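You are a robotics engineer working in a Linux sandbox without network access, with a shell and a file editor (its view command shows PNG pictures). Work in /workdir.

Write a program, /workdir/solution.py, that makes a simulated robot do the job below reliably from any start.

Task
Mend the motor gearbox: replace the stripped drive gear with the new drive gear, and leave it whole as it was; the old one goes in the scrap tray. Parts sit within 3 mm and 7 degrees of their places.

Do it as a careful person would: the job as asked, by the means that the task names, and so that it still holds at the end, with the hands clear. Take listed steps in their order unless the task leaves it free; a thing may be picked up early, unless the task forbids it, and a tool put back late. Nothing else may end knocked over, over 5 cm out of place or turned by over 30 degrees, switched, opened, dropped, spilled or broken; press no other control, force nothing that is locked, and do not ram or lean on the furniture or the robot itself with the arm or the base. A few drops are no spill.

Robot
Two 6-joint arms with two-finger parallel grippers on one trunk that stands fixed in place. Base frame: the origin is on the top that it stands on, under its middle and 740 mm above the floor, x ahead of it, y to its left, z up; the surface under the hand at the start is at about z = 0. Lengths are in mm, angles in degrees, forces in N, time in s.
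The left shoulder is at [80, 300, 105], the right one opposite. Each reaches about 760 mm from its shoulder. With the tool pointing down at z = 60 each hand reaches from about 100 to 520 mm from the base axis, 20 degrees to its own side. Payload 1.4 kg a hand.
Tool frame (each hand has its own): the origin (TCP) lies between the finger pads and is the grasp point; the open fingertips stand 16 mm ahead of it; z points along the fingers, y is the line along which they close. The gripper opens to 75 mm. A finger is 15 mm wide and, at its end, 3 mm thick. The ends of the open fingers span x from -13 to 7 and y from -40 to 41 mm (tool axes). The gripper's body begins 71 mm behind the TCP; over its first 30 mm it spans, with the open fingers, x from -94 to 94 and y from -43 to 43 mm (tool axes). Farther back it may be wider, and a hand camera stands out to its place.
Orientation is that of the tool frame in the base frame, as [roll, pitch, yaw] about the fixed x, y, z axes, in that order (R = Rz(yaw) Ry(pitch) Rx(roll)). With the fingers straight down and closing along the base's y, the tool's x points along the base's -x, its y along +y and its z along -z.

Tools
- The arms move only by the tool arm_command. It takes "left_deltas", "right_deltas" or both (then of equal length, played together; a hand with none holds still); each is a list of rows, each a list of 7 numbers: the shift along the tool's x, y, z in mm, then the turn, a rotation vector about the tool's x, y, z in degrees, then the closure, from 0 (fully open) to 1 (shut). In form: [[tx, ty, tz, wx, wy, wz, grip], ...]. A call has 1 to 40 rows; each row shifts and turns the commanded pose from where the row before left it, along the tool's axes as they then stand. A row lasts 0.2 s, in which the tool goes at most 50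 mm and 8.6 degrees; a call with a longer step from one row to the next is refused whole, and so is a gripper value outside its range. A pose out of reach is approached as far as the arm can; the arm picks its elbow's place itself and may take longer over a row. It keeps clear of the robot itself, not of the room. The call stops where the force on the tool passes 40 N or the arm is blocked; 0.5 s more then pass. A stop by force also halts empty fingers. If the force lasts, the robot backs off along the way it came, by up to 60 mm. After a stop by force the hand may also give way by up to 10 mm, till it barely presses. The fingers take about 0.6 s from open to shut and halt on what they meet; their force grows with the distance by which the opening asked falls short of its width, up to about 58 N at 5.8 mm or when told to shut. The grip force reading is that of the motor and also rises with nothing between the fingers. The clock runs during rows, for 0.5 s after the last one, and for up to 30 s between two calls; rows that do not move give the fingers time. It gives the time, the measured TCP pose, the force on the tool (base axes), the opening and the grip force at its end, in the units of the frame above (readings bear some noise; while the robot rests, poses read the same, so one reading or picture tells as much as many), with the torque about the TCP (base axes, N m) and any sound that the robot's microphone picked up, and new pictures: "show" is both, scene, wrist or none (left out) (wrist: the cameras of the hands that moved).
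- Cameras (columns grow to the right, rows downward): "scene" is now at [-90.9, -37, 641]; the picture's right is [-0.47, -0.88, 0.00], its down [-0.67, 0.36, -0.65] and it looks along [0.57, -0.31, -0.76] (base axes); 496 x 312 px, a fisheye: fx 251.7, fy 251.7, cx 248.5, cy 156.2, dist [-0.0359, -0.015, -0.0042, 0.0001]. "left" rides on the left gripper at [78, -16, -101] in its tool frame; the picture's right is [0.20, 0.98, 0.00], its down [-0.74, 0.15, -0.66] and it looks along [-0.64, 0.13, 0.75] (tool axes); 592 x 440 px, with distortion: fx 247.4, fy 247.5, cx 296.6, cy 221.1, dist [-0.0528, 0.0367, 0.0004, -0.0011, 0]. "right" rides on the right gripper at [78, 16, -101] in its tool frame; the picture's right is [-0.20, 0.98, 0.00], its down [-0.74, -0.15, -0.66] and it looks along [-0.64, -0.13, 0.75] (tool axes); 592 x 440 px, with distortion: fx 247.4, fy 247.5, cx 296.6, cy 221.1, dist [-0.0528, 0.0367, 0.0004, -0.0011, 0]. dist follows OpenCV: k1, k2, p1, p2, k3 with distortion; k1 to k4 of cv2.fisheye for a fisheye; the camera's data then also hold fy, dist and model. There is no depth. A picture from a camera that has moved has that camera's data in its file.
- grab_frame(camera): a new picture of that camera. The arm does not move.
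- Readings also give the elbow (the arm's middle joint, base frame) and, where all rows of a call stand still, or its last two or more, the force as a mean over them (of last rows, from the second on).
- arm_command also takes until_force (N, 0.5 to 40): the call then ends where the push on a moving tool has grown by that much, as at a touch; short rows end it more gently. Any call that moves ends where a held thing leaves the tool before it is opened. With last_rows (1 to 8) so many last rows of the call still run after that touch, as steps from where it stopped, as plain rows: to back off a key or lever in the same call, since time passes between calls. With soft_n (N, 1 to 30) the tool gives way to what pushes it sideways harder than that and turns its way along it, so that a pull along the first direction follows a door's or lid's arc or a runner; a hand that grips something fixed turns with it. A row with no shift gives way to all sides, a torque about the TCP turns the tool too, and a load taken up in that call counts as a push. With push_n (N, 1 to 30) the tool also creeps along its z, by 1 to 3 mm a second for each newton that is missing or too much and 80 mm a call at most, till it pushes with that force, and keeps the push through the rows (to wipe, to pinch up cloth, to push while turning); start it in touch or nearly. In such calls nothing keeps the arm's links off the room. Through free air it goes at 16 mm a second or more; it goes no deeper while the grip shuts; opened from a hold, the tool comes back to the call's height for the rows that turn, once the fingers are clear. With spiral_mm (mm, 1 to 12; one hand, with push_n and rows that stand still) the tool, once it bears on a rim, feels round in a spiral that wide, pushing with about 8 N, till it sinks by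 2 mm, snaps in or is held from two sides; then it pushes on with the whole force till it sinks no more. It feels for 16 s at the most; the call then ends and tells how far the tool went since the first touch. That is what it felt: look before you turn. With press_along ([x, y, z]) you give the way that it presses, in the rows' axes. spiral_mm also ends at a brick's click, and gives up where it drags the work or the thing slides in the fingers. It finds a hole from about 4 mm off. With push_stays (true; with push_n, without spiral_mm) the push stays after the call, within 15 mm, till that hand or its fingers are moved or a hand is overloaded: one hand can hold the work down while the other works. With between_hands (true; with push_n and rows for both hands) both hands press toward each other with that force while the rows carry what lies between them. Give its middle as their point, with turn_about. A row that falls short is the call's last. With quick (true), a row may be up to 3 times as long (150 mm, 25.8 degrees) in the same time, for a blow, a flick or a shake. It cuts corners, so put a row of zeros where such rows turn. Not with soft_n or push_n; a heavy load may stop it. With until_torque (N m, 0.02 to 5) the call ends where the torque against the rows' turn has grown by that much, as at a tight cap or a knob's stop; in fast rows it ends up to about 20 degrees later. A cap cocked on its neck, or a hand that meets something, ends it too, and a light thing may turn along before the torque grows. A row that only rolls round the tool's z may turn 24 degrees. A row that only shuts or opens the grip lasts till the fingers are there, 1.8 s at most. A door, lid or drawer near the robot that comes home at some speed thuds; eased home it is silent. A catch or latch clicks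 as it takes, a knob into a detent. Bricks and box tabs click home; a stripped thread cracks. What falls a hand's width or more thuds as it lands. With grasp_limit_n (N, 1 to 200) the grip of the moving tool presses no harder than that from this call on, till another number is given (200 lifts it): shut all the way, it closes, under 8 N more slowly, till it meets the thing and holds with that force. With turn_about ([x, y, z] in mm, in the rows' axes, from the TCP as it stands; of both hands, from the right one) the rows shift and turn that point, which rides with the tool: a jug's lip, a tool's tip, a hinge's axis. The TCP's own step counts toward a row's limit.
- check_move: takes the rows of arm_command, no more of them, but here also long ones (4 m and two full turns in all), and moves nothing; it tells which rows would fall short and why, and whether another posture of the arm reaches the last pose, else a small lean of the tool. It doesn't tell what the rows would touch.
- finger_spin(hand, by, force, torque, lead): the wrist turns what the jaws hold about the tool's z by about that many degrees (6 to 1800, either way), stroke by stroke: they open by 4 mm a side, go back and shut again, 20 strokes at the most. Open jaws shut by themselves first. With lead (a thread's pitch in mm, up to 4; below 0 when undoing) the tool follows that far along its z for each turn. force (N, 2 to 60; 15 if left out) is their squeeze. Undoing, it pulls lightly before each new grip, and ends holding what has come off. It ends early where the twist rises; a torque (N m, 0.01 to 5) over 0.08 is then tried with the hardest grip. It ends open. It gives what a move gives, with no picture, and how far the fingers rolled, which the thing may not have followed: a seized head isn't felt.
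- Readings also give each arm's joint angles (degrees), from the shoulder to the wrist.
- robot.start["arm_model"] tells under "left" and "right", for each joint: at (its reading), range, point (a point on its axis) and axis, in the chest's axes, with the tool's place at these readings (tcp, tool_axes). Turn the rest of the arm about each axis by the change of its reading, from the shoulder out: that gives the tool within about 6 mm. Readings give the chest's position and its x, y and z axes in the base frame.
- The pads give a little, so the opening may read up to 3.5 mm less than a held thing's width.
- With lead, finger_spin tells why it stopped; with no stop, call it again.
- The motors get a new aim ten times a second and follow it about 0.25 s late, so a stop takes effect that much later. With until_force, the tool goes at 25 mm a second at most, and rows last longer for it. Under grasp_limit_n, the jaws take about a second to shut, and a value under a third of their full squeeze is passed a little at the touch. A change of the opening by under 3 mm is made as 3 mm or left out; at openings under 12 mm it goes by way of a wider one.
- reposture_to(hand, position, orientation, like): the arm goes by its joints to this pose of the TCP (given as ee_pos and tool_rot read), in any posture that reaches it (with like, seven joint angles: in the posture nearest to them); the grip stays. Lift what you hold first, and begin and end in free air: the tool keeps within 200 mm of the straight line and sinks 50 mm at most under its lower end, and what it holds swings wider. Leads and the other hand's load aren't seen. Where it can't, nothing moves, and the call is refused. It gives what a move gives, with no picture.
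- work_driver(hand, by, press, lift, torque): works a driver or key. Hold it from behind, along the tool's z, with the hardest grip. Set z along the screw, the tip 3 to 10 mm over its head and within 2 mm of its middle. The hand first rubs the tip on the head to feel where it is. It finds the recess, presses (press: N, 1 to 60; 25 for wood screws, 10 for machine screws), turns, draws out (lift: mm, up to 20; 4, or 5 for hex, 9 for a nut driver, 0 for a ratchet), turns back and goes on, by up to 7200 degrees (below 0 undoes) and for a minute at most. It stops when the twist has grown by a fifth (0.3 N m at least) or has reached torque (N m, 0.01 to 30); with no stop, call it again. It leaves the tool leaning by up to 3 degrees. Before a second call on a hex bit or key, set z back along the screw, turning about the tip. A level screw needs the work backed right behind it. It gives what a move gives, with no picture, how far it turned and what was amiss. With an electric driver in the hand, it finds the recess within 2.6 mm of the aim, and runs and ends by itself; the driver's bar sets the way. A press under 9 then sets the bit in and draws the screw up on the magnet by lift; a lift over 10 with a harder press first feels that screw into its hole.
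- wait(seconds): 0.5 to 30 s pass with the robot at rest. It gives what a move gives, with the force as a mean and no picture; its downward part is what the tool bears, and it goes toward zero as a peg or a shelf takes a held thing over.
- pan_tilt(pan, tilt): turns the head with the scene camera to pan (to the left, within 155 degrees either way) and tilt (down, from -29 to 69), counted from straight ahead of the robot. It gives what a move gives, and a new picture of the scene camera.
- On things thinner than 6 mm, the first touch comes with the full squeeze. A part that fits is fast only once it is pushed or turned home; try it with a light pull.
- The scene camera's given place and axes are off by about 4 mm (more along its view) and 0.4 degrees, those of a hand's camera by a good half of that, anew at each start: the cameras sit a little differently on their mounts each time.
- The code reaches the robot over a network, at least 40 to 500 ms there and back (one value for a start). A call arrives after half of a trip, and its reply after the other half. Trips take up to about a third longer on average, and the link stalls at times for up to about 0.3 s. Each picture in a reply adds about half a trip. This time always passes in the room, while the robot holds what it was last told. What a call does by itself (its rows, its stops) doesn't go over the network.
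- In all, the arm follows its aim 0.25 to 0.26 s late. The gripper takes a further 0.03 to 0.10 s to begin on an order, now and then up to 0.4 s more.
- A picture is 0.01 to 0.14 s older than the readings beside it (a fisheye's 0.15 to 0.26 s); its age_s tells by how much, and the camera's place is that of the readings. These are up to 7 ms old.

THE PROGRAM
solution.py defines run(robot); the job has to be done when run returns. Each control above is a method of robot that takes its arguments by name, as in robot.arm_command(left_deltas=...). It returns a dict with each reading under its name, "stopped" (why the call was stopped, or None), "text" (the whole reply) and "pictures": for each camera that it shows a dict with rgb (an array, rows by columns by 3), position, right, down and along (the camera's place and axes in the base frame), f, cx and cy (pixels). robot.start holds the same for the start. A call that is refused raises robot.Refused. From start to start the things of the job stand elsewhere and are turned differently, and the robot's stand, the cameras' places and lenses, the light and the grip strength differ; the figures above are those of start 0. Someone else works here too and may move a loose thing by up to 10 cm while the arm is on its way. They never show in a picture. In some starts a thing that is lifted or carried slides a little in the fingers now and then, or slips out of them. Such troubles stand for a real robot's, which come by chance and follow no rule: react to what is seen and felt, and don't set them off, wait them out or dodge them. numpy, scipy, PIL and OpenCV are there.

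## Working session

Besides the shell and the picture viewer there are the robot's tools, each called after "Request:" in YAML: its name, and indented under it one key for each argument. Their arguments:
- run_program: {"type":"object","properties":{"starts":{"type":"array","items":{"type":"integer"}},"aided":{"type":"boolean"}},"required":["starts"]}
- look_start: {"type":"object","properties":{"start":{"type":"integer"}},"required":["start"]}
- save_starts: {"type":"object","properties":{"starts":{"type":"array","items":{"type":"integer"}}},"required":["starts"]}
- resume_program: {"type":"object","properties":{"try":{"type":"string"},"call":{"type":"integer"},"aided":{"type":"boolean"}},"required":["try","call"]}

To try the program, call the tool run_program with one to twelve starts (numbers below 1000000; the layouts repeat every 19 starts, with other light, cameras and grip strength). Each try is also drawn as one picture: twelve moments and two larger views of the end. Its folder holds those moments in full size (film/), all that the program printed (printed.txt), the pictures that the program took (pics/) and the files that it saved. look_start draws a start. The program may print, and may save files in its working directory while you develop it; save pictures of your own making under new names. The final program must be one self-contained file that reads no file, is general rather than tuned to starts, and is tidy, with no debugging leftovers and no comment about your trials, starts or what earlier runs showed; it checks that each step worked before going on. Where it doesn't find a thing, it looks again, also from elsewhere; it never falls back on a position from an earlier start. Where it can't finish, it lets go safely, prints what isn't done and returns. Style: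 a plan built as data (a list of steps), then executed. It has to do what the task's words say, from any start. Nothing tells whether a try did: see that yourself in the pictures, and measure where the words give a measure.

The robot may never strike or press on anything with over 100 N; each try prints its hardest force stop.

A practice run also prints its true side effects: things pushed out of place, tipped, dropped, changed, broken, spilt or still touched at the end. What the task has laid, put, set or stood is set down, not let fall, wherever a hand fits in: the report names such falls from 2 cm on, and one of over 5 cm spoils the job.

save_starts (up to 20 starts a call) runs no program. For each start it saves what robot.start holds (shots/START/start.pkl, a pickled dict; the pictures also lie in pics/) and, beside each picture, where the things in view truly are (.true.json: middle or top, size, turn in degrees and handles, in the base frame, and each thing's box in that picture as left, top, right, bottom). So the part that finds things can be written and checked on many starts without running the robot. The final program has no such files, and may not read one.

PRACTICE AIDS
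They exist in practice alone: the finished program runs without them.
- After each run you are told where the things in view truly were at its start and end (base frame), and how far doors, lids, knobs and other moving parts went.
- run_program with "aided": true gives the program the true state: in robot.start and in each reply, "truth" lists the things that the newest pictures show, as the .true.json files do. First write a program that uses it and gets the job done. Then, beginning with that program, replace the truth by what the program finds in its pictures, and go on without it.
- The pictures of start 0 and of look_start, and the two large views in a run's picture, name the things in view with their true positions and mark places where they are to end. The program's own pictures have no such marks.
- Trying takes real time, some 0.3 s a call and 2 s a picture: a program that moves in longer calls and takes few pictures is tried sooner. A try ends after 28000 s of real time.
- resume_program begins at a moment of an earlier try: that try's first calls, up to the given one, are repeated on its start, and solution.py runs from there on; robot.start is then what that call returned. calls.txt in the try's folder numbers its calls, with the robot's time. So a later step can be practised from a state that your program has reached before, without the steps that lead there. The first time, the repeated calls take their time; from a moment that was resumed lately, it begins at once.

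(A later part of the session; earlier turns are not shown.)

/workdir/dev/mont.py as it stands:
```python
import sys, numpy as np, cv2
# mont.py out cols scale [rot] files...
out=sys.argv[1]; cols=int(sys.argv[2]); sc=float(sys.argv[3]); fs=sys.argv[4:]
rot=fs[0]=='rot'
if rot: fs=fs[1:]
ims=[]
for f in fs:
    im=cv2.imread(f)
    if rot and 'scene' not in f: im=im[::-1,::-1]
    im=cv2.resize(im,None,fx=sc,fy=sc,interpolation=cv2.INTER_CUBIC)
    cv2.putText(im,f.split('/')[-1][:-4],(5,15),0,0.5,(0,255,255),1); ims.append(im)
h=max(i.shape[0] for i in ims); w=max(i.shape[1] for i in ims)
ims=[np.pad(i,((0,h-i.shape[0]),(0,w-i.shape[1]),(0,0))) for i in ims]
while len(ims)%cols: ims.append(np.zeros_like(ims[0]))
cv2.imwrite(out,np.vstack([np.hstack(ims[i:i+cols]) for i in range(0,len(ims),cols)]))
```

```bash
cd /workdir && ls runs runs/006_start5 | head -150 && grep -E "^LOOK|seat err|grip |settled" runs/006_start5/notes.txt | cut -c1-230 | head -150
```

```text
runs:
002_start2
003_start2
004_start0
004_start14
004_start5
005_start5
006_start5

runs/006_start5:
calls.txt
film
film.png
log.pkl
notes.txt
pics
printed.txt
solution.py
v001.jpg
v002.jpg
v004.jpg
v005.jpg
v006.jpg
v007.jpg
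v008.jpg
v009.jpg
v010.jpg
v011.jpg
v012.jpg
v013.jpg
v014.jpg
v015.jpg
v016.jpg
v017.jpg
v018.jpg
v019.jpg
v020.jpg
v021.jpg
v022.jpg
v023.jpg
v024.jpg
v025.jpg
v026.jpg
v027.jpg
v028.jpg
v029.jpg
v030.jpg
v031.jpg
v032.jpg
v033.jpg
v034.jpg
v035.jpg
v036.jpg
v037.jpg
v038.jpg
v039.jpg
v040.jpg
v041.jpg
v042.jpg
v043.jpg
v044.jpg
v045.jpg
v046.jpg
v047.jpg
v048.jpg
v049.jpg
v050.jpg
v051.jpg
v052.jpg
v053.jpg
v054.jpg
v055.jpg
v056.jpg
v057.jpg
v058.jpg
v059.jpg
v060.jpg
v061.jpg
v062.jpg
v063.jpg
v064.jpg
v065.jpg
v066.jpg
v067.jpg
v068.jpg
v069.jpg
v070.jpg
v071.jpg
v072.jpg
v073.jpg
v074.jpg
v075.jpg
v076.jpg
v077.jpg
v078.jpg
v079.jpg
v080.jpg
v081.jpg
v082.jpg
v083.jpg
v084.jpg
v085.jpg
v086.jpg
v087.jpg
v088.jpg
v089.jpg
v090.jpg
v091.jpg
v092.jpg
v093.jpg
v094.jpg
v095.jpg
v096.jpg
v097.jpg
v098.jpg
v099.jpg
v100.jpg
v101.jpg
v102.jpg
v103.jpg
v104.jpg
v105.jpg
v106.jpg
v107.jpg
v108.jpg
v109.jpg
v110.jpg
v111.jpg
v112.jpg
v113.jpg
v114.jpg
v115.jpg
v116.jpg
v117.jpg
v118.jpg
v119.jpg
v120.jpg
v121.jpg
v122.jpg
v123.jpg
LOOK 1 board q 0.92 board 1202 0.98 rest 312 0.70 moved [-2.72 -1.62 -1.1   0.21  1.6  -1.21] held 
LOOK 2 over q 0.92 case 336 0.88 cover 80 0.80 coil 449 0.92 armature 69 0.83 new gear 116 0.69 board 593 0.98 spares 292 0.96 moved [ 0.38  1.7   0.24  0.64 -0.35 -0.36] held 
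LOOK 4 over coil q 0.81 case 49 0.91 cover 126 0.93 coil 731 0.70 armature 119 0.90 new gear 206 0.69 spares 375 0.97 moved [-0.04  0.88  0.17  0.25 -0.19  0.16] held 
LOOK 5 at coil q 0.79 case 307 0.71 cover 126 0.79 coil 688 0.78 armature 28 0.60 new gear 178 0.60 spares 421 0.97 moved [-0.98  0.05 -0.11  0.18  0.11 -0.08] held 
LOOK 6 settle q 0.75 case 290 0.64 cover 127 0.69 coil 692 0.73 armature 28 0.60 new gear 180 0.59 spares 423 0.97 moved [ 0.01  0.06 -0.04  0.   -0.03  0.05] held 
   settled [-0.09  0.26 -0.22 -0.17  0.14  0.08]
grip 54.3
LOOK 7 held q 0.79 case 284 0.65 cover 127 0.93 coil 691 0.76 armature 28 0.60 new gear 180 0.60 spares 424 0.97 moved [ 0.1   0.3   0.13  0.05 -0.06  0.03] held [ 0.44  0.01  0.14  0.09 -0.36  0.  ]
LOOK 8 lifting q 0.73 case 79 0.77 cover 237 0.61 coil 783 0.70 armature 111 0.43 new gear 200 0.62 spares 407 0.98 moved [-0.37  0.41 -0.49  0.15  0.06  0.01] held [ 0.42  0.01  0.07  0.02 -0.36  0.  ]
LOOK 9 lifted q 0.75 case 19 1.00 cover 180 0.48 coil 792 0.78 armature 284 0.57 new gear 173 0.81 spares 330 0.96 moved [ 0.07 -0.24  0.06  0.03 -0.05 -0.09] held [ 0.46  0.02  0.11 -0.19 -0.34 -0.  ]
LOOK 10 over q 0.89 coil 792 0.83 board 696 1.00 rest 390 0.83 moved [-0.69 -1.32 -1.35 -0.55 -0.01  0.45] held [ 0.47  0.02  0.04 -0.13 -0.38 -0.  ]
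LOOK 11 hover q 0.86 coil 793 0.71 board 700 1.00 rest 187 0.91 moved [-0.63 -0.59 -0.37 -0.31  0.03  0.23] held [ 0.49  0.   -0.01 -0.06 -0.41 -0.  ]
LOOK 12 settle q 0.84 coil 793 0.70 board 683 0.97 rest 190 0.95 moved [-0.24 -0.11 -0.3  -0.03  0.03  0.01] held [ 0.49 -0.01 -0.01 -0.03 -0.41 -0.  ]
LOOK 13 settle q 0.85 coil 793 0.70 board 720 1.00 rest 177 0.95 moved [-0.04  0.1   0.    0.01 -0.    0.02] held [ 0.5  -0.01 -0.01 -0.03 -0.42 -0.  ]
LOOK 14 settle q 0.85 coil 793 0.70 board 698 1.00 rest 192 0.91 moved [-0.22  0.31 -0.17 -0.03 -0.03  0.09] held [ 0.5  -0.02 -0.   -0.02 -0.42 -0.  ]
   settled [-0.78 -0.68 -0.69 -0.03  0.24 -0.06]
LOOK 15 down q 0.90 coil 794 0.80 board 687 1.00 rest 174 0.97 moved [ 0.69 -0.68  0.89  0.02 -0.14 -0.13] held [ 0.5   0.01  0.05  0.02 -0.43  0.  ]
seat err [ 0.27 -0.79  0.22 -0.03 -0.12 -0.14]
LOOK 16 released q 0.91 coil 802 0.82 board 686 0.99 rest 178 0.97 moved [-0.1  -0.68 -0.31 -0.11  0.05 -0.07] held 
LOOK 17 left q 0.81 coil 832 0.63 board 743 0.99 rest 87 1.00 moved [-0.51  0.24 -0.37 -0.02  0.14  0.01] held 
LOOK 18 survey q 0.77 case 258 0.67 cover 155 0.69 armature 210 0.52 new gear 157 0.68 board 240 0.95 spares 338 0.96 moved [ 1.09  1.07  0.83  0.23 -0.4  -0.09] held 
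LOOK 19 survey q 0.87 case 359 0.82 cover 132 0.91 armature 241 0.56 new gear 197 0.67 board 534 0.98 rest 266 0.91 spares 479 0.99 moved [-0.12 -0.23 -0.27  0.1   0.03 -0.28] held 
LOOK 20 survey q 0.83 case 322 0.96 cover 135 0.83 armature 188 0.49 new gear 32 0.77 spares 120 1.00 moved [ 0.99  0.4   0.62  0.03 -0.27 -0.02] held 
LOOK 21 survey q 0.80 case 263 0.64 cover 150 0.83 armature 166 0.44 new gear 140 0.70 board 348 0.96 spares 333 0.98 moved [-0.26  0.63  0.33  0.1  -0.07 -0.08] held 
LOOK 22 over armature q 0.79 case 70 0.87 cover 228 0.76 armature 285 0.60 new gear 198 0.71 spares 398 0.98 moved [ 0.05  0.32  0.2   0.08 -0.09  0.08] held 
LOOK 23 at armature q 0.74 case 311 0.83 cover 235 0.59 armature 236 0.42 new gear 177 0.62 spares 418 0.98 moved [-0.4  -0.32  0.05  0.1  -0.05 -0.15] held 
LOOK 24 settle q 0.75 case 292 0.89 cover 237 0.59 armature 242 0.43 new gear 178 0.64 spares 421 0.98 moved [-0.34 -0.32  0.05  0.08 -0.05 -0.07] held 
   settled [-0.09 -0.34 -0.53 -0.03 -0.13 -0.07]
grip 34.1
LOOK 25 held q 0.79 case 292 0.90 cover 243 0.65 armature 157 0.49 new gear 178 0.63 spares 420 0.98 moved [-0.1   0.04  0.2  -0.01 -0.01  0.01] held [ 0.69  1.35  1.49 -3.13  1.31  0.02]
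LOOK 26 lifting q 0.70 case 174 0.83 cover 287 0.43 armature 196 0.43 new gear 186 0.64 spares 429 0.98 moved [-0.27  0.07 -0.05  0.08  0.01 -0.03] held [ 0.71  1.51  1.36 -3.2   1.71  0.01]
LOOK 27 lifted q 0.69 case 74 0.83 cover 300 0.46 armature 230 0.43 new gear 196 0.71 spares 409 0.97 moved [ 0.25  0.51  0.26  0.05 -0.07  0.11] held [ 0.64  1.62  1.26 -3.32  1.83  0.02]
LOOK 28 over q 0.81 coil 573 0.69 armature 213 0.47 board 670 1.00 rest 249 0.89 moved [-0.06 -1.35  0.02 -0.26 -0.02 -0.07] held [ 0.61  1.75  1.16 -3.44  1.9   0.02]
LOOK 29 hover q 0.84 coil 577 0.74 armature 232 0.49 board 746 1.00 rest 320 0.90 moved [-0.32 -0.52 -0.11 -0.12  0.05 -0.02] held [ 0.63  1.8   0.98 -3.72  1.92  0.02]
LOOK 30 settle q 0.84 coil 575 0.74 armature 231 0.52 board 745 1.00 rest 321 0.90 moved [-0.16  0.44 -0.16 -0.06  0.    0.15] held [ 0.65  1.96  0.77 -3.99  1.96  0.02]
LOOK 31 settle q 0.83 coil 578 0.72 armature 229 0.53 board 743 0.99 rest 321 0.90 moved [ 0.01 -0.26 -0.08 -0.06 -0.02 -0.05] held [ 0.69  2.12  0.54 -4.25  1.99  0.02]
LOOK 32 settle q 0.85 coil 574 0.76 armature 231 0.55 board 718 0.99 rest 320 0.90 moved [ 0.02  0.05  0.01 -0.05 -0.03  0.05] held [ 0.72  2.25  0.32 -4.5   2.06  0.02]
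   settled [ 0.31  0.51 -0.67  0.08  0.32  0.17]
LOOK 33 in q 0.87 coil 570 0.80 armature 211 0.55 board 762 0.99 rest 356 0.90 moved [-0.21 -0.28 -0.15 -0.05  0.06 -0.05] held [ 0.81  2.35  0.15 -4.7   2.08  0.03]
LOOK 34 down q 0.88 coil 584 0.83 armature 154 0.62 board 884 0.98 rest 357 0.84 moved [ 0.52 -0.81  0.81 -0.07 -0.15 -0.16] held [ 0.84  2.44  0.03 -4.91  2.12  0.03]
seat err [ 6.    1.63 10.69  0.47 -1.81 -0.02]
LOOK 35 released q 0.80 coil 585 0.87 armature 173 0.01 board 867 0.98 rest 359 0.64 moved [-0.48 -0.46 -0.65 -0.07  0.13 -0.08] held 
LOOK 36 left q 0.63 coil 622 0.69 armature 235 0.03 board 432 0.97 rest 152 0.36 moved [-0.09  0.28  0.09  0.04  0.    0.04] held 
LOOK 37 survey q 0.83 case 391 0.83 cover 208 0.51 new gear 135 0.60 board 485 0.95 spares 321 0.96 moved [ 0.55 -0.11  0.38  0.17 -0.24 -0.2 ] held 
LOOK 38 survey q 0.82 case 402 0.88 cover 179 0.52 armature 103 0.00 new gear 227 0.67 board 553 0.98 rest 132 0.72 spares 479 0.99 moved [ 0.35  0.3  -0.33  0.03  0.08 -0.11] held 
LOOK 39 survey q 0.72 case 370 0.86 cover 188 0.37 new gear 82 0.66 spares 74 1.00 moved [ 0.59  0.46  0.69  0.09 -0.21 -0.02] held 
LOOK 40 survey q 0.82 case 388 0.78 cover 206 0.51 new gear 134 0.61 board 496 0.94 spares 322 0.97 moved [-0.09  0.45 -0.07  0.15 -0.    0.01] held 
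LOOK 41 over cover q 0.66 case 339 0.81 cover 343 0.37 new gear 80 0.87 spares 201 0.84 moved [ 2.93  0.89  0.55  0.07 -0.54  0.41] held 
LOOK 42 at cover q 0.69 case 473 0.87 cover 219 0.31 spares 10 0.48 moved [ 1.81  0.86  0.21  0.03 -0.3   0.15] held 
LOOK 43 settle q 0.72 case 483 0.91 cover 233 0.36 spares 14 0.53 moved [-0.2  -0.28  0.02  0.   -0.03 -0.14] held 
LOOK 44 settle q 0.68 case 454 0.87 cover 257 0.30 spares 24 0.97 moved [-0.17 -0.05  0.08  0.03 -0.02 -0.11] held 
LOOK 45 settle q 0.71 case 479 0.88 cover 217 0.33 moved [ 0.07 -0.07  0.01  0.02 -0.06 -0.03] held 
   settled [-2.    1.25 -1.07  0.23  0.36 -0.07]
grip 55.5
LOOK 46 held q 0.73 case 494 0.87 cover 180 0.34 moved [ 0.21 -0.02  0.09 -0.   -0.07 -0.01] held [ 0.07 -0.03 -0.09 -0.36 -0.23  0.01]
LOOK 47 lifting q 0.62 case 457 0.71 cover 180 0.38 old gear 72 0.60 moved [ 0.5   0.03 -0.21 -0.01 -0.09  0.03] held [ 0.17 -0.15 -0.14 -0.5  -0.27  0.03]
LOOK 48 lifted q 0.56 case 424 0.65 cover 179 0.33 ratchet 83 0.80 old gear 185 0.47 moved [ 0.51 -0.29  0.27 -0.07 -0.12  0.01] held [ 0.23 -0.22 -0.19 -0.58 -0.28  0.05]
LOOK 49 over q 0.72 cover 182 0.37 coil 113 0.90 armature 115 0.44 board 616 1.00 rest 291 0.39 moved [ 0.13 -1.19 -1.12 -0.57 -0.19  0.23] held [ 0.35 -0.14 -0.06 -0.36 -0.16  0.04]
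LOOK 50 hover q 0.83 cover 182 0.37 coil 90 0.95 board 639 1.00 rest 196 0.65 moved [ 0.81 -0.76  0.06 -0.23 -0.29 -0.16] held [ 0.35 -0.1  -0.05 -0.26 -0.15  0.03]
   settled [ 0.69 -0.28  0.08 -0.39 -0.2  -0.13]
LOOK 51 down q 0.87 cover 180 0.37 coil 86 0.93 board 669 1.00 rest 149 0.89 moved [ 0.17 -0.38 -0.24 -0.3  -0.2   0.1 ] held [ 0.34 -0.07 -0.04 -0.21 -0.15  0.02]
seat err [-0.15  1.05 -0.43  0.24  0.25  0.29]
LOOK 52 released q 0.83 cover 234 0.38 coil 15 1.00 board 592 1.00 rest 149 0.86 moved [ 0.18 -0.65 -0.42 -0.09  0.03 -0.15] held 
LOOK 53 left q 0.67 cover 372 0.47 coil 379 0.72 armature 166 0.30 board 640 0.96 rest 272 0.39 moved [-0.17  0.26 -0.55 -0.06 -0.01  0.16] held 
LOOK 54 survey q 0.80 case 428 0.73 bearing 146 0.85 ratchet 96 0.63 spacer 26 0.06 old gear 140 0.41 new gear 143 0.61 board 511 0.98 spares 322 0.98 moved [ 0.89  1.79  1.01  0.3  -0.36  0.1 ] held 
LOOK 55 survey q 0.82 case 417 0.83 armature 73 0.00 bearing 118 0.64 ratchet 91 0.56 spacer 35 0.35 old gear 117 0.77 new gear 233 0.65 board 570 0.98 rest 113 0.78 spares 481 0.99 moved [-0.1   0.08 -0.67  0.05  0.14 -0.15] held
LOOK 56 survey q 0.72 case 381 0.79 bearing 145 0.76 ratchet 101 0.78 spacer 33 0.02 old gear 139 0.35 spares 147 0.96 moved [ 0.44  0.22  0.96  0.07 -0.25 -0.08] held 
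LOOK 57 survey q 0.80 case 423 0.75 bearing 145 0.82 ratchet 96 0.68 spacer 25 0.06 old gear 139 0.42 new gear 139 0.59 board 508 0.96 spares 321 0.95 moved [ 0.05  0.39 -0.06  0.12 -0.02 -0.  ] held 
LOOK 58 over bearing q 0.80 case 620 0.70 bearing 238 0.75 ratchet 148 0.78 old gear 192 0.49 new gear 201 0.71 board 467 0.97 spares 449 0.98 moved [ 0.19 -1.19  0.07 -0.12 -0.09 -0.17] held 
LOOK 59 at bearing q 0.78 case 626 0.75 bearing 245 0.74 ratchet 160 0.79 old gear 200 0.50 new gear 204 0.73 spares 455 0.98 moved [ 0.76  0.45  0.59 -0.04 -0.11  0.12] held 
   settled [ 0.1   0.41  0.11  0.07 -0.01 -0.15]
grip 24.1
LOOK 60 held q 0.78 case 624 0.76 bearing 241 0.73 ratchet 134 0.75 old gear 195 0.54 new gear 203 0.71 spares 453 0.98 moved [-0.02  0.82 -0.25  0.14  0.06  0.14] held [ 0.91  0.33  0.32  0.51  0.03 -0.  ]
LOOK 61 lifting q 0.77 case 619 0.72 bearing 241 0.75 ratchet 142 0.79 old gear 193 0.54 new gear 201 0.68 spares 449 0.98 moved [ 0.32  0.17  0.19 -0.01 -0.05  0.05] held [ 0.95  0.25  0.35  0.77 -0.09  0.  ]
LOOK 62 lifted q 0.80 case 617 0.70 bearing 239 0.72 ratchet 175 0.80 old gear 190 0.53 new gear 199 0.70 board 468 0.96 spares 448 0.98 moved [-0.11 -0.62 -0.29 -0.01 -0.03 -0.13] held [ 1.03  0.26  0.51  0.91 -0.19 -0.  ]
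LOOK 63 over q 0.65 case 359 0.63 coil 618 0.87 armature 205 0.27 bearing 273 0.67 ratchet 21 0.60 spacer 26 0.75 old gear 103 0.35 board 613 0.66 rest 358 0.57 moved [ 0.49 -1.28  0.31 -0.2  -0.02  0.16] held [ 0.91  0.26  0.62  
LOOK 64 hover q 0.77 case 242 0.92 coil 452 0.88 armature 123 0.67 bearing 272 0.63 old gear 6 0.00 board 613 0.72 rest 298 0.78 moved [ 0.36 -0.8   0.07 -0.03 -0.01 -0.15] held [ 0.85  0.19  0.54  1.5  -0.15 -0.02]
LOOK 65 settle q 0.82 case 239 0.94 coil 458 0.88 armature 80 0.67 bearing 274 0.66 old gear 6 0.00 board 597 0.85 rest 286 0.75 moved [-0.    0.13 -0.07 -0.02  0.03  0.01] held [ 0.84  0.13  0.56  1.73 -0.17 -0.01]
LOOK 66 settle q 0.78 case 256 0.92 coil 455 0.89 armature 121 0.67 bearing 275 0.64 old gear 6 0.00 board 610 0.72 rest 301 0.81 moved [-0.2   0.2  -0.17  0.01  0.06  0.08] held [ 0.82  0.08  0.6   1.93 -0.19 -0.01]
   settled [-0.26 -0.32 -0.05 -0.03 -0.25 -0.  ]
LOOK 67 down q 0.78 case 200 0.98 coil 376 0.88 armature 94 0.69 bearing 276 0.67 board 496 0.68 rest 272 0.81 moved [ 0.32  0.43  0.34  0.01 -0.06  0.12] held [ 0.84  0.04  0.66  2.08 -0.18 -0.01]
seat err [-0.39 -0.12 -0.33  0.04 -0.16  0.02]
LOOK 68 released q 0.73 case 215 0.77 coil 375 0.88 armature 94 0.69 bearing 298 0.58 board 504 0.64 rest 272 0.84 moved [-0.28  0.34 -0.27  0.01  0.07  0.08] held 
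LOOK 69 left q 0.69 case 337 0.71 coil 593 0.90 armature 167 0.32 bearing 272 0.73 old gear 70 0.42 board 602 0.65 rest 375 0.61 moved [ 0.03 -0.97 -0.05 -0.08  0.01 -0.16] held 
LOOK 70 survey q 0.81 case 432 0.75 bearing 83 0.63 ratchet 111 0.93 spacer 25 0.00 old gear 139 0.44 new gear 140 0.56 board 497 0.97 spares 321 0.98 moved [ 0.16  0.55  0.34  0.18 -0.16 -0.09] held 
LOOK 71 survey q 0.83 case 422 0.84 armature 70 0.04 bearing 223 0.70 ratchet 107 0.82 spacer 35 0.54 old gear 117 0.76 new gear 223 0.64 board 566 0.98 rest 115 0.76 spares 486 0.99 moved [-0.22  0.27 -0.48  0.07  0.06 -0.08] hel
LOOK 72 survey q 0.75 case 361 0.84 ratchet 116 0.89 spacer 33 0.00 old gear 127 0.45 new gear 91 0.68 spares 79 1.00 moved [ 0.43 -0.07  0.54  0.05 -0.2  -0.16] held 
LOOK 73 survey q 0.83 case 426 0.77 bearing 122 0.76 ratchet 111 0.93 spacer 25 0.03 old gear 138 0.50 new gear 138 0.62 board 509 0.97 spares 319 0.96 moved [ 0.01  0.32 -0.17  0.11 -0.03  0.02] held 
LOOK 74 over ratchet q 0.81 case 627 0.69 ratchet 196 0.76 old gear 192 0.52 new gear 203 0.72 board 485 0.98 spares 452 0.98 moved [ 0.38 -0.86 -0.03 -0.06 -0.12 -0.15] held 
LOOK 75 at ratchet q 0.73 case 655 0.67 bearing 17 0.77 ratchet 205 0.67 spacer 7 1.00 old gear 205 0.45 new gear 209 0.70 spares 466 0.98 moved [ 0.19  1.01  0.14 -0.    0.07  0.28] held 
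   settled [ 0.42 -0.14 -0.02  0.04  0.12  0.32]
grip 29.9
LOOK 76 held q 0.76 case 659 0.68 bearing 18 0.83 ratchet 182 0.83 old gear 187 0.56 new gear 209 0.65 spares 467 0.98 moved [ 0.1  -0.    0.12 -0.   -0.02  0.02] held [-0.2  -0.34 -0.22  0.35 -0.1  -0.  ]
LOOK 77 lifting q 0.78 case 629 0.75 ratchet 201 0.74 spacer 71 0.71 old gear 199 0.54 new gear 205 0.75 spares 460 0.97 moved [ 0.16 -0.08 -0.01  0.01 -0.04 -0.02] held [-0.24 -0.29 -0.5   0.67 -0.16  0.  ]
LOOK 78 lifted q 0.77 case 621 0.73 ratchet 201 0.69 spacer 124 0.80 old gear 210 0.56 new gear 204 0.70 spares 452 0.98 moved [ 0.12  0.1   0.19  0.02 -0.03 -0.01] held [-0.25 -0.17 -0.67  0.88 -0.17  0.01]
LOOK 79 over q 0.82 case 238 0.89 cover 193 0.46 coil 395 0.89 bearing 39 0.75 ratchet 232 0.59 spacer 7 1.00 old gear 41 0.42 board 395 1.00 rest 105 1.00 moved [ 0.47 -1.25  0.24 -0.37 -0.06 -0.01] held [-0.37 -0.08 -0.69  0.94 
LOOK 80 hover q 0.85 case 176 0.99 cover 126 0.46 coil 389 0.93 bearing 72 0.42 ratchet 236 0.73 board 283 1.00 rest 80 1.00 moved [ 0.36 -0.46 -0.09 -0.09 -0.06 -0.03] held [-0.39 -0.02 -0.68  0.93 -0.2   0.  ]
LOOK 81 settle q 0.80 case 174 0.99 cover 133 0.45 coil 363 0.91 bearing 71 0.56 ratchet 236 0.71 board 299 0.82 rest 75 0.97 moved [-0.03  0.7  -0.2   0.01  0.01  0.25] held [-0.43  0.03 -0.71  0.9  -0.23  0.  ]
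   settled [ 0.03  0.03 -0.27  0.05  0.22  0.23]
LOOK 82 down q 0.84 case 148 1.00 cover 104 0.46 coil 355 0.93 bearing 73 0.44 ratchet 236 0.67 board 249 1.00 rest 64 1.00 moved [ 0.48 -0.52  0.43 -0.05 -0.1  -0.15] held [-0.47  0.05 -0.77  0.94 -0.26  0.  ]
seat err [-0.48  0.29  0.08 -0.07  0.01 -0.25]
LOOK 83 released q 0.80 case 154 1.00 cover 95 0.52 coil 370 0.92 bearing 209 0.75 ratchet 284 0.72 board 211 0.71 rest 48 1.00 moved [-0.2  -0.75 -0.15 -0.2   0.06 -0.04] held 
LOOK 84 left q 0.84 case 226 0.98 cover 186 0.45 coil 384 0.90 bearing 202 0.79 ratchet 263 0.70 old gear 32 0.25 board 413 1.00 rest 89 0.97 moved [-0.1   0.25  0.07  0.02  0.03  0.02] held 
LOOK 85 over spacer q 0.84 case 648 0.72 spacer 143 0.86 old gear 235 0.66 new gear 199 0.73 board 467 0.98 spares 448 0.98 moved [ 0.45 -0.19  0.26  0.12 -0.2  -0.15] held 
LOOK 86 at spacer q 0.76 case 645 0.68 bearing 51 0.83 spacer 157 0.68 old gear 213 0.57 new gear 209 0.75 spares 463 0.99 moved [-0.31 -0.21  0.12 -0.01  0.04  0.06] held 
LOOK 87 settle q 0.78 case 641 0.75 bearing 56 0.79 spacer 168 0.74 old gear 212 0.63 new gear 208 0.64 spares 462 0.98 moved [-0.1   0.38 -0.24  0.12  0.04  0.02] held 
LOOK 88 settle q 0.78 case 653 0.73 bearing 8 0.29 spacer 170 0.79 old gear 220 0.64 new gear 208 0.66 spares 462 0.98 moved [-0.03 -0.28  0.2  -0.01 -0.06 -0.04] held 
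   settled [ 0.48  0.16 -0.12 -0.17 -0.16 -0.21]
grip 18.3
LOOK 89 held q 0.74 case 670 0.66 spacer 111 0.60 old gear 220 0.56 new gear 210 0.70 spares 463 0.98 moved [-0.11 -0.19  0.21 -0.05 -0.   -0.02] held [-0.24 -0.41 -0.15  0.19 -0.18 -0.  ]
LOOK 90 lifting q 0.76 case 640 0.69 spacer 143 0.80 old gear 246 0.53 new gear 205 0.72 spares 455 0.98 moved [ 0.07 -0.11  0.09 -0.01 -0.02 -0.03] held [-0.29 -0.33 -0.23  0.28 -0.17  0.  ]
LOOK 91 lifted q 0.72 case 650 0.66 spacer 143 0.64 old gear 271 0.50 new gear 204 0.71 spares 451 0.99 moved [-0.05 -0.35  0.01 -0.   -0.03 -0.06] held [-0.25 -0.28 -0.26  0.41 -0.24  0.  ]
LOOK 92 over q 0.85 case 185 0.92 cover 102 0.66 coil 129 1.00 bearing 122 0.73 ratchet 124 0.82 spacer 142 0.49 old gear 11 0.56 board 691 0.95 moved [ 0.78 -0.85  0.36 -0.36 -0.18  0.17] held [-0.23 -0.18 -0.29  0.52 -0.27  0.  
LOOK 93 hover q 0.89 case 184 0.91 cover 89 0.74 coil 124 1.00 bearing 113 0.72 ratchet 125 0.83 spacer 142 0.59 old gear 9 1.00 board 670 0.98 moved [-0.11 -0.17 -0.01 -0.04  0.01 -0.01] held [-0.21 -0.06 -0.36  0.62 -0.29  0.  ]
LOOK 94 settle q 0.91 case 184 0.94 cover 85 0.79 coil 121 1.00 bearing 112 0.72 ratchet 125 0.88 spacer 142 0.63 old gear 9 1.00 board 670 0.99 moved [-0.06 -0.04  0.05 -0.01  0.   -0.01] held [-0.18  0.07 -0.45  0.71 -0.31  0.  
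LOOK 95 settle q 0.89 case 184 0.88 cover 85 0.79 coil 121 1.00 bearing 112 0.71 ratchet 122 0.85 spacer 140 0.66 old gear 9 1.00 board 669 0.97 moved [ 0.01  0.01 -0.01 -0.   -0.   -0.  ] held [-0.14  0.2  -0.55  0.8  -0.31  0.  
LOOK 96 settle q 0.89 case 184 0.93 cover 83 0.79 coil 121 1.00 bearing 112 0.72 ratchet 122 0.82 spacer 140 0.64 old gear 9 1.00 board 669 0.97 moved [-0.02 -0.    0.03 -0.01  0.    0.01] held [-0.11  0.33 -0.66  0.88 -0.32  0.  
   settled [ 0.79  0.17 20.3  -0.14 -0.45  0.38]
LOOK 97 down q 0.88 case 184 0.85 cover 83 0.79 coil 119 1.00 bearing 112 0.74 ratchet 122 0.82 spacer 140 0.65 old gear 9 1.00 board 663 0.96 moved [ 0.05 -0.02  0.04 -0.01 -0.01  0.  ] held [-0.09  0.47 -0.76  0.96 -0.31  0.01]
seat err [ 1.01  0.15 28.12 -0.11 -0.53  0.38]
LOOK 98 released q 0.91 case 184 0.94 cover 83 0.79 coil 103 1.00 ratchet 145 0.89 spacer 176 0.70 old gear 9 1.00 board 626 0.97 rest 17 1.00 moved [ 0.01 -0.15 -0.06 -0.02  0.   -0.08] held 
LOOK 99 left q 0.84 case 265 0.91 cover 194 0.49 coil 117 0.99 bearing 55 0.64 ratchet 179 0.85 spacer 166 0.72 old gear 91 0.58 board 809 0.95 rest 31 0.99 moved [ 0.25 -0.13 -0.15 -0.06 -0.05 -0.04] held 
LOOK 100 survey q 0.84 case 454 0.74 bearing 110 0.96 old gear 187 0.60 new gear 139 0.62 board 515 0.98 spares 317 0.93 moved [ 0.42  1.32  0.13  0.28 -0.11  0.17] held 
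LOOK 101 survey q 0.84 case 445 0.82 armature 73 0.00 bearing 221 0.74 ratchet 177 0.76 old gear 143 0.79 new gear 219 0.67 board 568 0.98 rest 119 0.77 spares 477 0.98 moved [-1.15  0.22 -0.19  0.19  0.14 -0.25] held 
LOOK 102 survey q 0.78 case 397 0.85 old gear 176 0.60 new gear 108 0.66 spares 89 0.99 moved [ 0.86  0.21  0.64  0.09 -0.28 -0.09] held 
LOOK 103 survey q 0.84 case 459 0.75 bearing 122 0.91 old gear 176 0.60 new gear 132 0.58 board 503 0.97 spares 319 0.97 moved [ 0.15  0.26 -0.13  0.11 -0.05  0.02] held 
LOOK 104 over old gear q 0.75 case 650 0.69 old gear 270 0.57 new gear 201 0.68 spares 449 0.99 moved [ 0.08 -0.57  0.39 -0.02 -0.09 -0.08] held 
LOOK 105 at old gear q 0.75 case 677 0.71 bearing 33 0.69 old gear 301 0.56 new gear 214 0.64 spares 478 0.98 moved [ 0.39  0.66  0.26 -0.02 -0.03  0.26] held 
LOOK 106 settle q 0.74 case 679 0.70 bearing 32 0.62 old gear 298 0.55 new gear 211 0.63 spares 471 0.97 moved [-0.03  0.27 -0.01  0.09 -0.02  0.04] held 
LOOK 107 settle q 0.74 case 696 0.68 old gear 303 0.54 new gear 215 0.67 spares 479 0.98 moved [-0.07 -0.17  0.12 -0.01 -0.02 -0.01] held 
LOOK 108 settle q 0.75 case 674 0.71 bearing 50 0.71 old gear 298 0.54 new gear 211 0.67 spares 473 0.98 moved [ 0.01 -0.13 -0.18  0.01 -0.02  0.09] held 
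   settled [-1.62  0.83 -0.83  0.19  0.44 -0.04]
grip 41.9
LOOK 109 held q 0.77 case 645 0.71 bearing 50 0.66 old gear 260 0.65 new gear 211 0.65 spares 473 0.98 moved [-0.16 -0.03 -0.18  0.04  0.01 -0.06] held [ 0.29 -0.01 -0.09 -0.28  0.25 -0.  ]
LOOK 110 lifting q 0.79 case 648 0.73 bearing 41 0.80 old gear 276 0.67 new gear 204 0.70 spares 456 0.98 moved [ 0.01 -0.02 -0.58  0.04 -0.   -0.05] held [ 0.27  0.13 -0.15 -0.54  0.32 -0.01]
LOOK 111 lifted q 0.84 case 636 0.74 bearing 9 0.00 old gear 292 0.73 new gear 199 0.71 board 479 0.97 spares 445 0.99 moved [ 0.53 -0.02  0.05 -0.04 -0.1   0.02] held [ 0.22  0.21 -0.15 -0.68  0.38 -0.01]
LOOK 112 over q 0.80 cover 32 1.00 coil 13 0.49 bearing 230 0.75 ratchet 278 0.75 spacer 220 0.66 old gear 291 0.61 board 865 0.92 rest 66 1.00 moved [ 0.42 -1.14  0.15 -0.47 -0.15  0.16] held [ 0.18  0.26 -0.19 -0.76  0.47 -0.01]
LOOK 113 hover q 0.83 cover 27 1.00 bearing 253 0.74 ratchet 311 0.71 spacer 253 0.68 old gear 291 0.59 board 896 1.00 rest 68 0.93 moved [ 0.74 -1.86  0.55 -0.53 -0.19 -0.25] held [ 0.17  0.29 -0.23 -0.79  0.51 -0.01]
LOOK 114 settle q 0.68 cover 25 1.00 bearing 256 0.70 ratchet 317 0.61 spacer 259 0.58 old gear 291 0.61 board 900 0.73 rest 70 0.92 moved [ 1.58 -0.58  1.62 -0.17 -0.42 -0.09] held [ 0.17  0.31 -0.27 -0.79  0.54 -0.01]
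LOOK 115 settle q 0.79 cover 15 1.00 bearing 255 0.70 ratchet 316 0.61 spacer 256 0.58 old gear 291 0.61 board 903 0.99 rest 69 0.93 moved [-0.01 -0.69  0.62 -0.12 -0.05 -0.21] held [ 0.16  0.32 -0.28 -0.75  0.55 -0.01]
LOOK 116 settle q 0.80 cover 15 1.00 bearing 255 0.69 ratchet 316 0.64 spacer 257 0.61 old gear 291 0.61 board 905 1.00 rest 69 0.93 moved [-0.09 -0.23  0.36 -0.07 -0.05 -0.08] held [ 0.16  0.33 -0.3  -0.71  0.56 -0.01]
   settled [10.13 -2.68  7.8  -0.64 -3.27 -1.08]
LOOK 117 down q 0.80 cover 19 1.00 bearing 255 0.71 ratchet 318 0.60 spacer 260 0.65 old gear 294 0.59 board 897 1.00 rest 70 0.90 moved [-0.07 -0.76  0.43 -0.21 -0.07 -0.12] held [ 0.15  0.34 -0.32 -0.7   0.56 -0.01]
seat err [12.1  -2.52 15.61 -0.68 -3.59 -1.42]
LOOK 118 released q 0.79 coil 6 1.00 bearing 269 0.71 ratchet 331 0.57 spacer 268 0.65 old gear 313 0.64 board 869 1.00 rest 74 0.89 moved [ 0.2  -2.03  0.31 -0.59 -0.18 -0.17] held 
LOOK 119 left q 0.79 coil 9 1.00 bearing 269 0.69 ratchet 331 0.62 spacer 267 0.60 old gear 313 0.60 board 867 1.00 rest 74 0.91 moved [ 0.04 -0.39  0.14 -0.12 -0.06 -0.03] held 
LOOK 120 survey q 0.78 coil 9 1.00 bearing 268 0.69 ratchet 331 0.57 spacer 267 0.65 old gear 312 0.61 board 866 0.99 rest 73 0.87 moved [-0.16 -0.13  0.07 -0.02 -0.01 -0.03] held 
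LOOK 121 survey q 0.76 coil 7 1.00 bearing 268 0.69 ratchet 330 0.52 spacer 267 0.55 old gear 312 0.61 board 865 0.99 rest 73 0.89 moved [-0.05 -0.01  0.09  0.01 -0.02 -0.02] held 
LOOK 122 survey q 0.76 coil 7 1.00 bearing 268 0.68 ratchet 330 0.50 spacer 266 0.56 old gear 312 0.63 board 857 0.98 rest 73 0.92 moved [ 0.03 -0.45  0.13 -0.13 -0.06 -0.05] held 
LOOK 123 survey q 0.77 coil 7 1.00 bearing 268 0.70 ratchet 329 0.53 spacer 266 0.60 old gear 311 0.60 board 855 1.00 rest 73 0.91 moved [ 0.11 -0.17  0.12 -0.02 -0.05 -0.07] held 
```

```bash
cd /workdir && grep -E "^  #(9[2-9]|11[2-9]|12[0-4]) " runs/006_start5/notes.txt | cut -c1-520; cat runs/006_start5/printed.txt | head -30
```

```text
  #92 arm_command 21 {'show': 'wrist'} t 307.5 left [232.4, 311.6, 57.9] F [0.1, 0.5, 1.3] w 18.3 57.4  
  #93 arm_command 5 {'show': 'wrist'} t 310.1 left [232.0, 311.8, 55.8] F [-0.8, -0.2, 0.9] w 18.3 57.7  ["left hand out of reach, approached as far as the arm can: row 2 (row 2: the arm would meet the robot's body; short by 9.0 mm and 0.0 degrees)", "left joints allow a turn about the tool's z of: [0.0, -130.0]"]
  #94 arm_command 5 {'show': 'wrist'} t 311.7 left [232.0, 311.8, 55.7] F [-0.7, 0.8, 0.5] w 18.3 57.8  ["left hand out of reach, approached as far as the arm can: row 1 (row 1: the arm would meet the robot's body; short by 6.0 mm and 0.0 degrees)", "left joints allow a turn about the tool's z of: [0.0, -130.0]"]
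  #95 arm_command 5 {'show': 'wrist'} t 313.3 left [231.9, 311.7, 55.7] F [0.0, 1.1, 0.8] w 18.3 57.7  ["left hand out of reach, approached as far as the arm can: row 1 (row 1: the arm would meet the robot's body; short by 6.0 mm and 0.0 degrees)", "left joints allow a turn about the tool's z of: [0.0, -130.0]"]
  #96 arm_command 5 {'show': 'wrist'} t 314.8 left [231.9, 311.7, 55.6] F [0.5, 0.0, 0.2] w 18.3 57.9  ["left hand out of reach, approached as far as the arm can: row 1 (row 1: the arm would meet the robot's body; short by 6.0 mm and 0.0 degrees)", "left joints allow a turn about the tool's z of: [0.0, -130.0]"]
  #97 arm_command 9 {'show': 'wrist'} t 316.4 left [231.8, 311.7, 55.5] F [-0.6, 0.4, 0.0] w 18.3 57.9  ["left hand out of reach, approached as far as the arm can: row 1 (row 1: the arm would meet the robot's body; short by 6.0 mm and 0.0 degrees)", "left joints allow a turn about the tool's z of: [0.0, -130.0]"]
  #98 arm_command 4 {'show': 'wrist'} t 318.7 left [231.9, 311.9, 55.6] F [-1.1, -0.8, 0.0] w 38.4 0.1  
  #99 arm_command 5 {'show': 'wrist'} t 321.0 left [231.9, 312.5, 80.6] F [-1.0, -0.2, -0.4] w 38.4 0.1  
  #112 arm_command 23 {'show': 'wrist'} t 365.5 left [243.7, 363.6, 60.7] F [-0.7, 0.8, -0.4] w 41.9 58.0  
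  #113 arm_command 5 {'show': 'wrist'} t 368.4 left [250.5, 364.5, 45.7] F [-5.9, -2.4, 11.0] w 41.9 58.1  
  #114 arm_command 4 {'show': 'wrist'} t 371.2 left [251.6, 364.5, 41.2] F [-7.6, -2.4, 12.5] w 41.9 57.8  
  #115 arm_command 5 {'show': 'wrist'} t 373.8 left [250.9, 364.4, 40.0] F [-6.3, -3.3, 13.9] w 41.9 57.4  
  #116 arm_command 5 {'show': 'wrist'} t 376.2 left [251.2, 364.4, 39.8] F [-7.1, -3.4, 15.9] w 41.9 57.9  
  #117 arm_command 7 {'show': 'wrist'} t 378.5 left [252.3, 365.0, 39.1] F [-9.0, -4.6, 19.1] w 41.9 58.1  ["left hand out of reach, approached as far as the arm can: row 4 (row 4: the arm would meet the robot's body; short by 4.0 mm and 1.0 degrees)", "left joints allow a turn about the tool's z of: [0.0, -130.0]"]
  #118 arm_command 4 {'show': 'wrist'} t 380.8 left [249.8, 369.3, 33.6] F [-8.7, -2.7, 16.8] w 60.8 0.1  ["left hand out of reach, approached as far as the arm can: row 1 (row 1: the arm would meet the robot's body; short by 24.0 mm and 6.0 degrees)", "left joints allow a turn about the tool's z of: [0.0, -130.0]"]
  #119 arm_command 5 {'show': 'wrist'} t 382.9 left [249.6, 369.4, 33.5] F [-8.8, -3.1, 16.4] w 60.8 0.1  ["left hand out of reach, approached as far as the arm can: row 1 (row 1: the arm would meet the robot's body; short by 19.0 mm and 5.0 degrees)", "left joints allow a turn about the tool's z of: [0.0, -130.0]"]
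  #120 arm_command 22 {'show': 'wrist'} t 384.7 left [249.5, 369.5, 33.4] F [-8.4, -3.3, 16.0] w 60.8 0.1  ["left hand out of reach, approached as far as the arm can: row 1 (row 1: the arm would meet the robot's body; short by 18.0 mm and 5.0 degrees)", "left joints allow a turn about the tool's z of: [0.0, -130.0]"]
  #121 arm_command 14 {'show': 'wrist'} t 386.3 left [249.4, 369.5, 33.4] F [-9.2, -3.8, 15.9] w 60.8 0.1  ["left hand out of reach, approached as far as the arm can: row 1 (row 1: the arm would meet the robot's body; short by 26.0 mm and 6.0 degrees)", "left joints allow a turn about the tool's z of: [0.0, -130.0]"]
  #122 arm_command 20 {'show': 'wrist'} t 387.8 left [249.3, 369.6, 33.3] F [-8.4, -2.5, 16.0] w 60.8 0.1  ["left hand out of reach, approached as far as the arm can: row 1 (row 1: the arm would meet the robot's body; short by 22.0 mm and 5.0 degrees)", "left joints allow a turn about the tool's z of: [0.0, -130.0]"]
  #123 arm_command 16 {'show': 'wrist'} t 389.6 left [248.9, 369.7, 33.2] F [-8.4, -3.4, 15.7] w 60.8 0.4  ["left hand out of reach, approached as far as the arm can: row 1 (row 1: the arm would meet the robot's body; short by 20.0 mm and 5.0 degrees)", "left joints allow a turn about the tool's z of: [0.0, -130.0]"]
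  #124 arm_command 12 {} t 391.1 left [248.8, 369.8, 33.1] F [-7.7, -2.6, 15.3] w 60.8 0.1  ["left hand out of reach, approached as far as the arm can: row 1 (row 1: the arm would meet the robot's body; short by 18.0 mm and 5.0 degrees)", "left joints allow a turn about the tool's z of: [0.0, -130.0]"]
```

```bash
cd /workdir && python dev/mont.py /tmp/m.jpg 2 0.75 runs/006_start5/v0{18,27,29,36}.jpg
```

```text
(no output)
```

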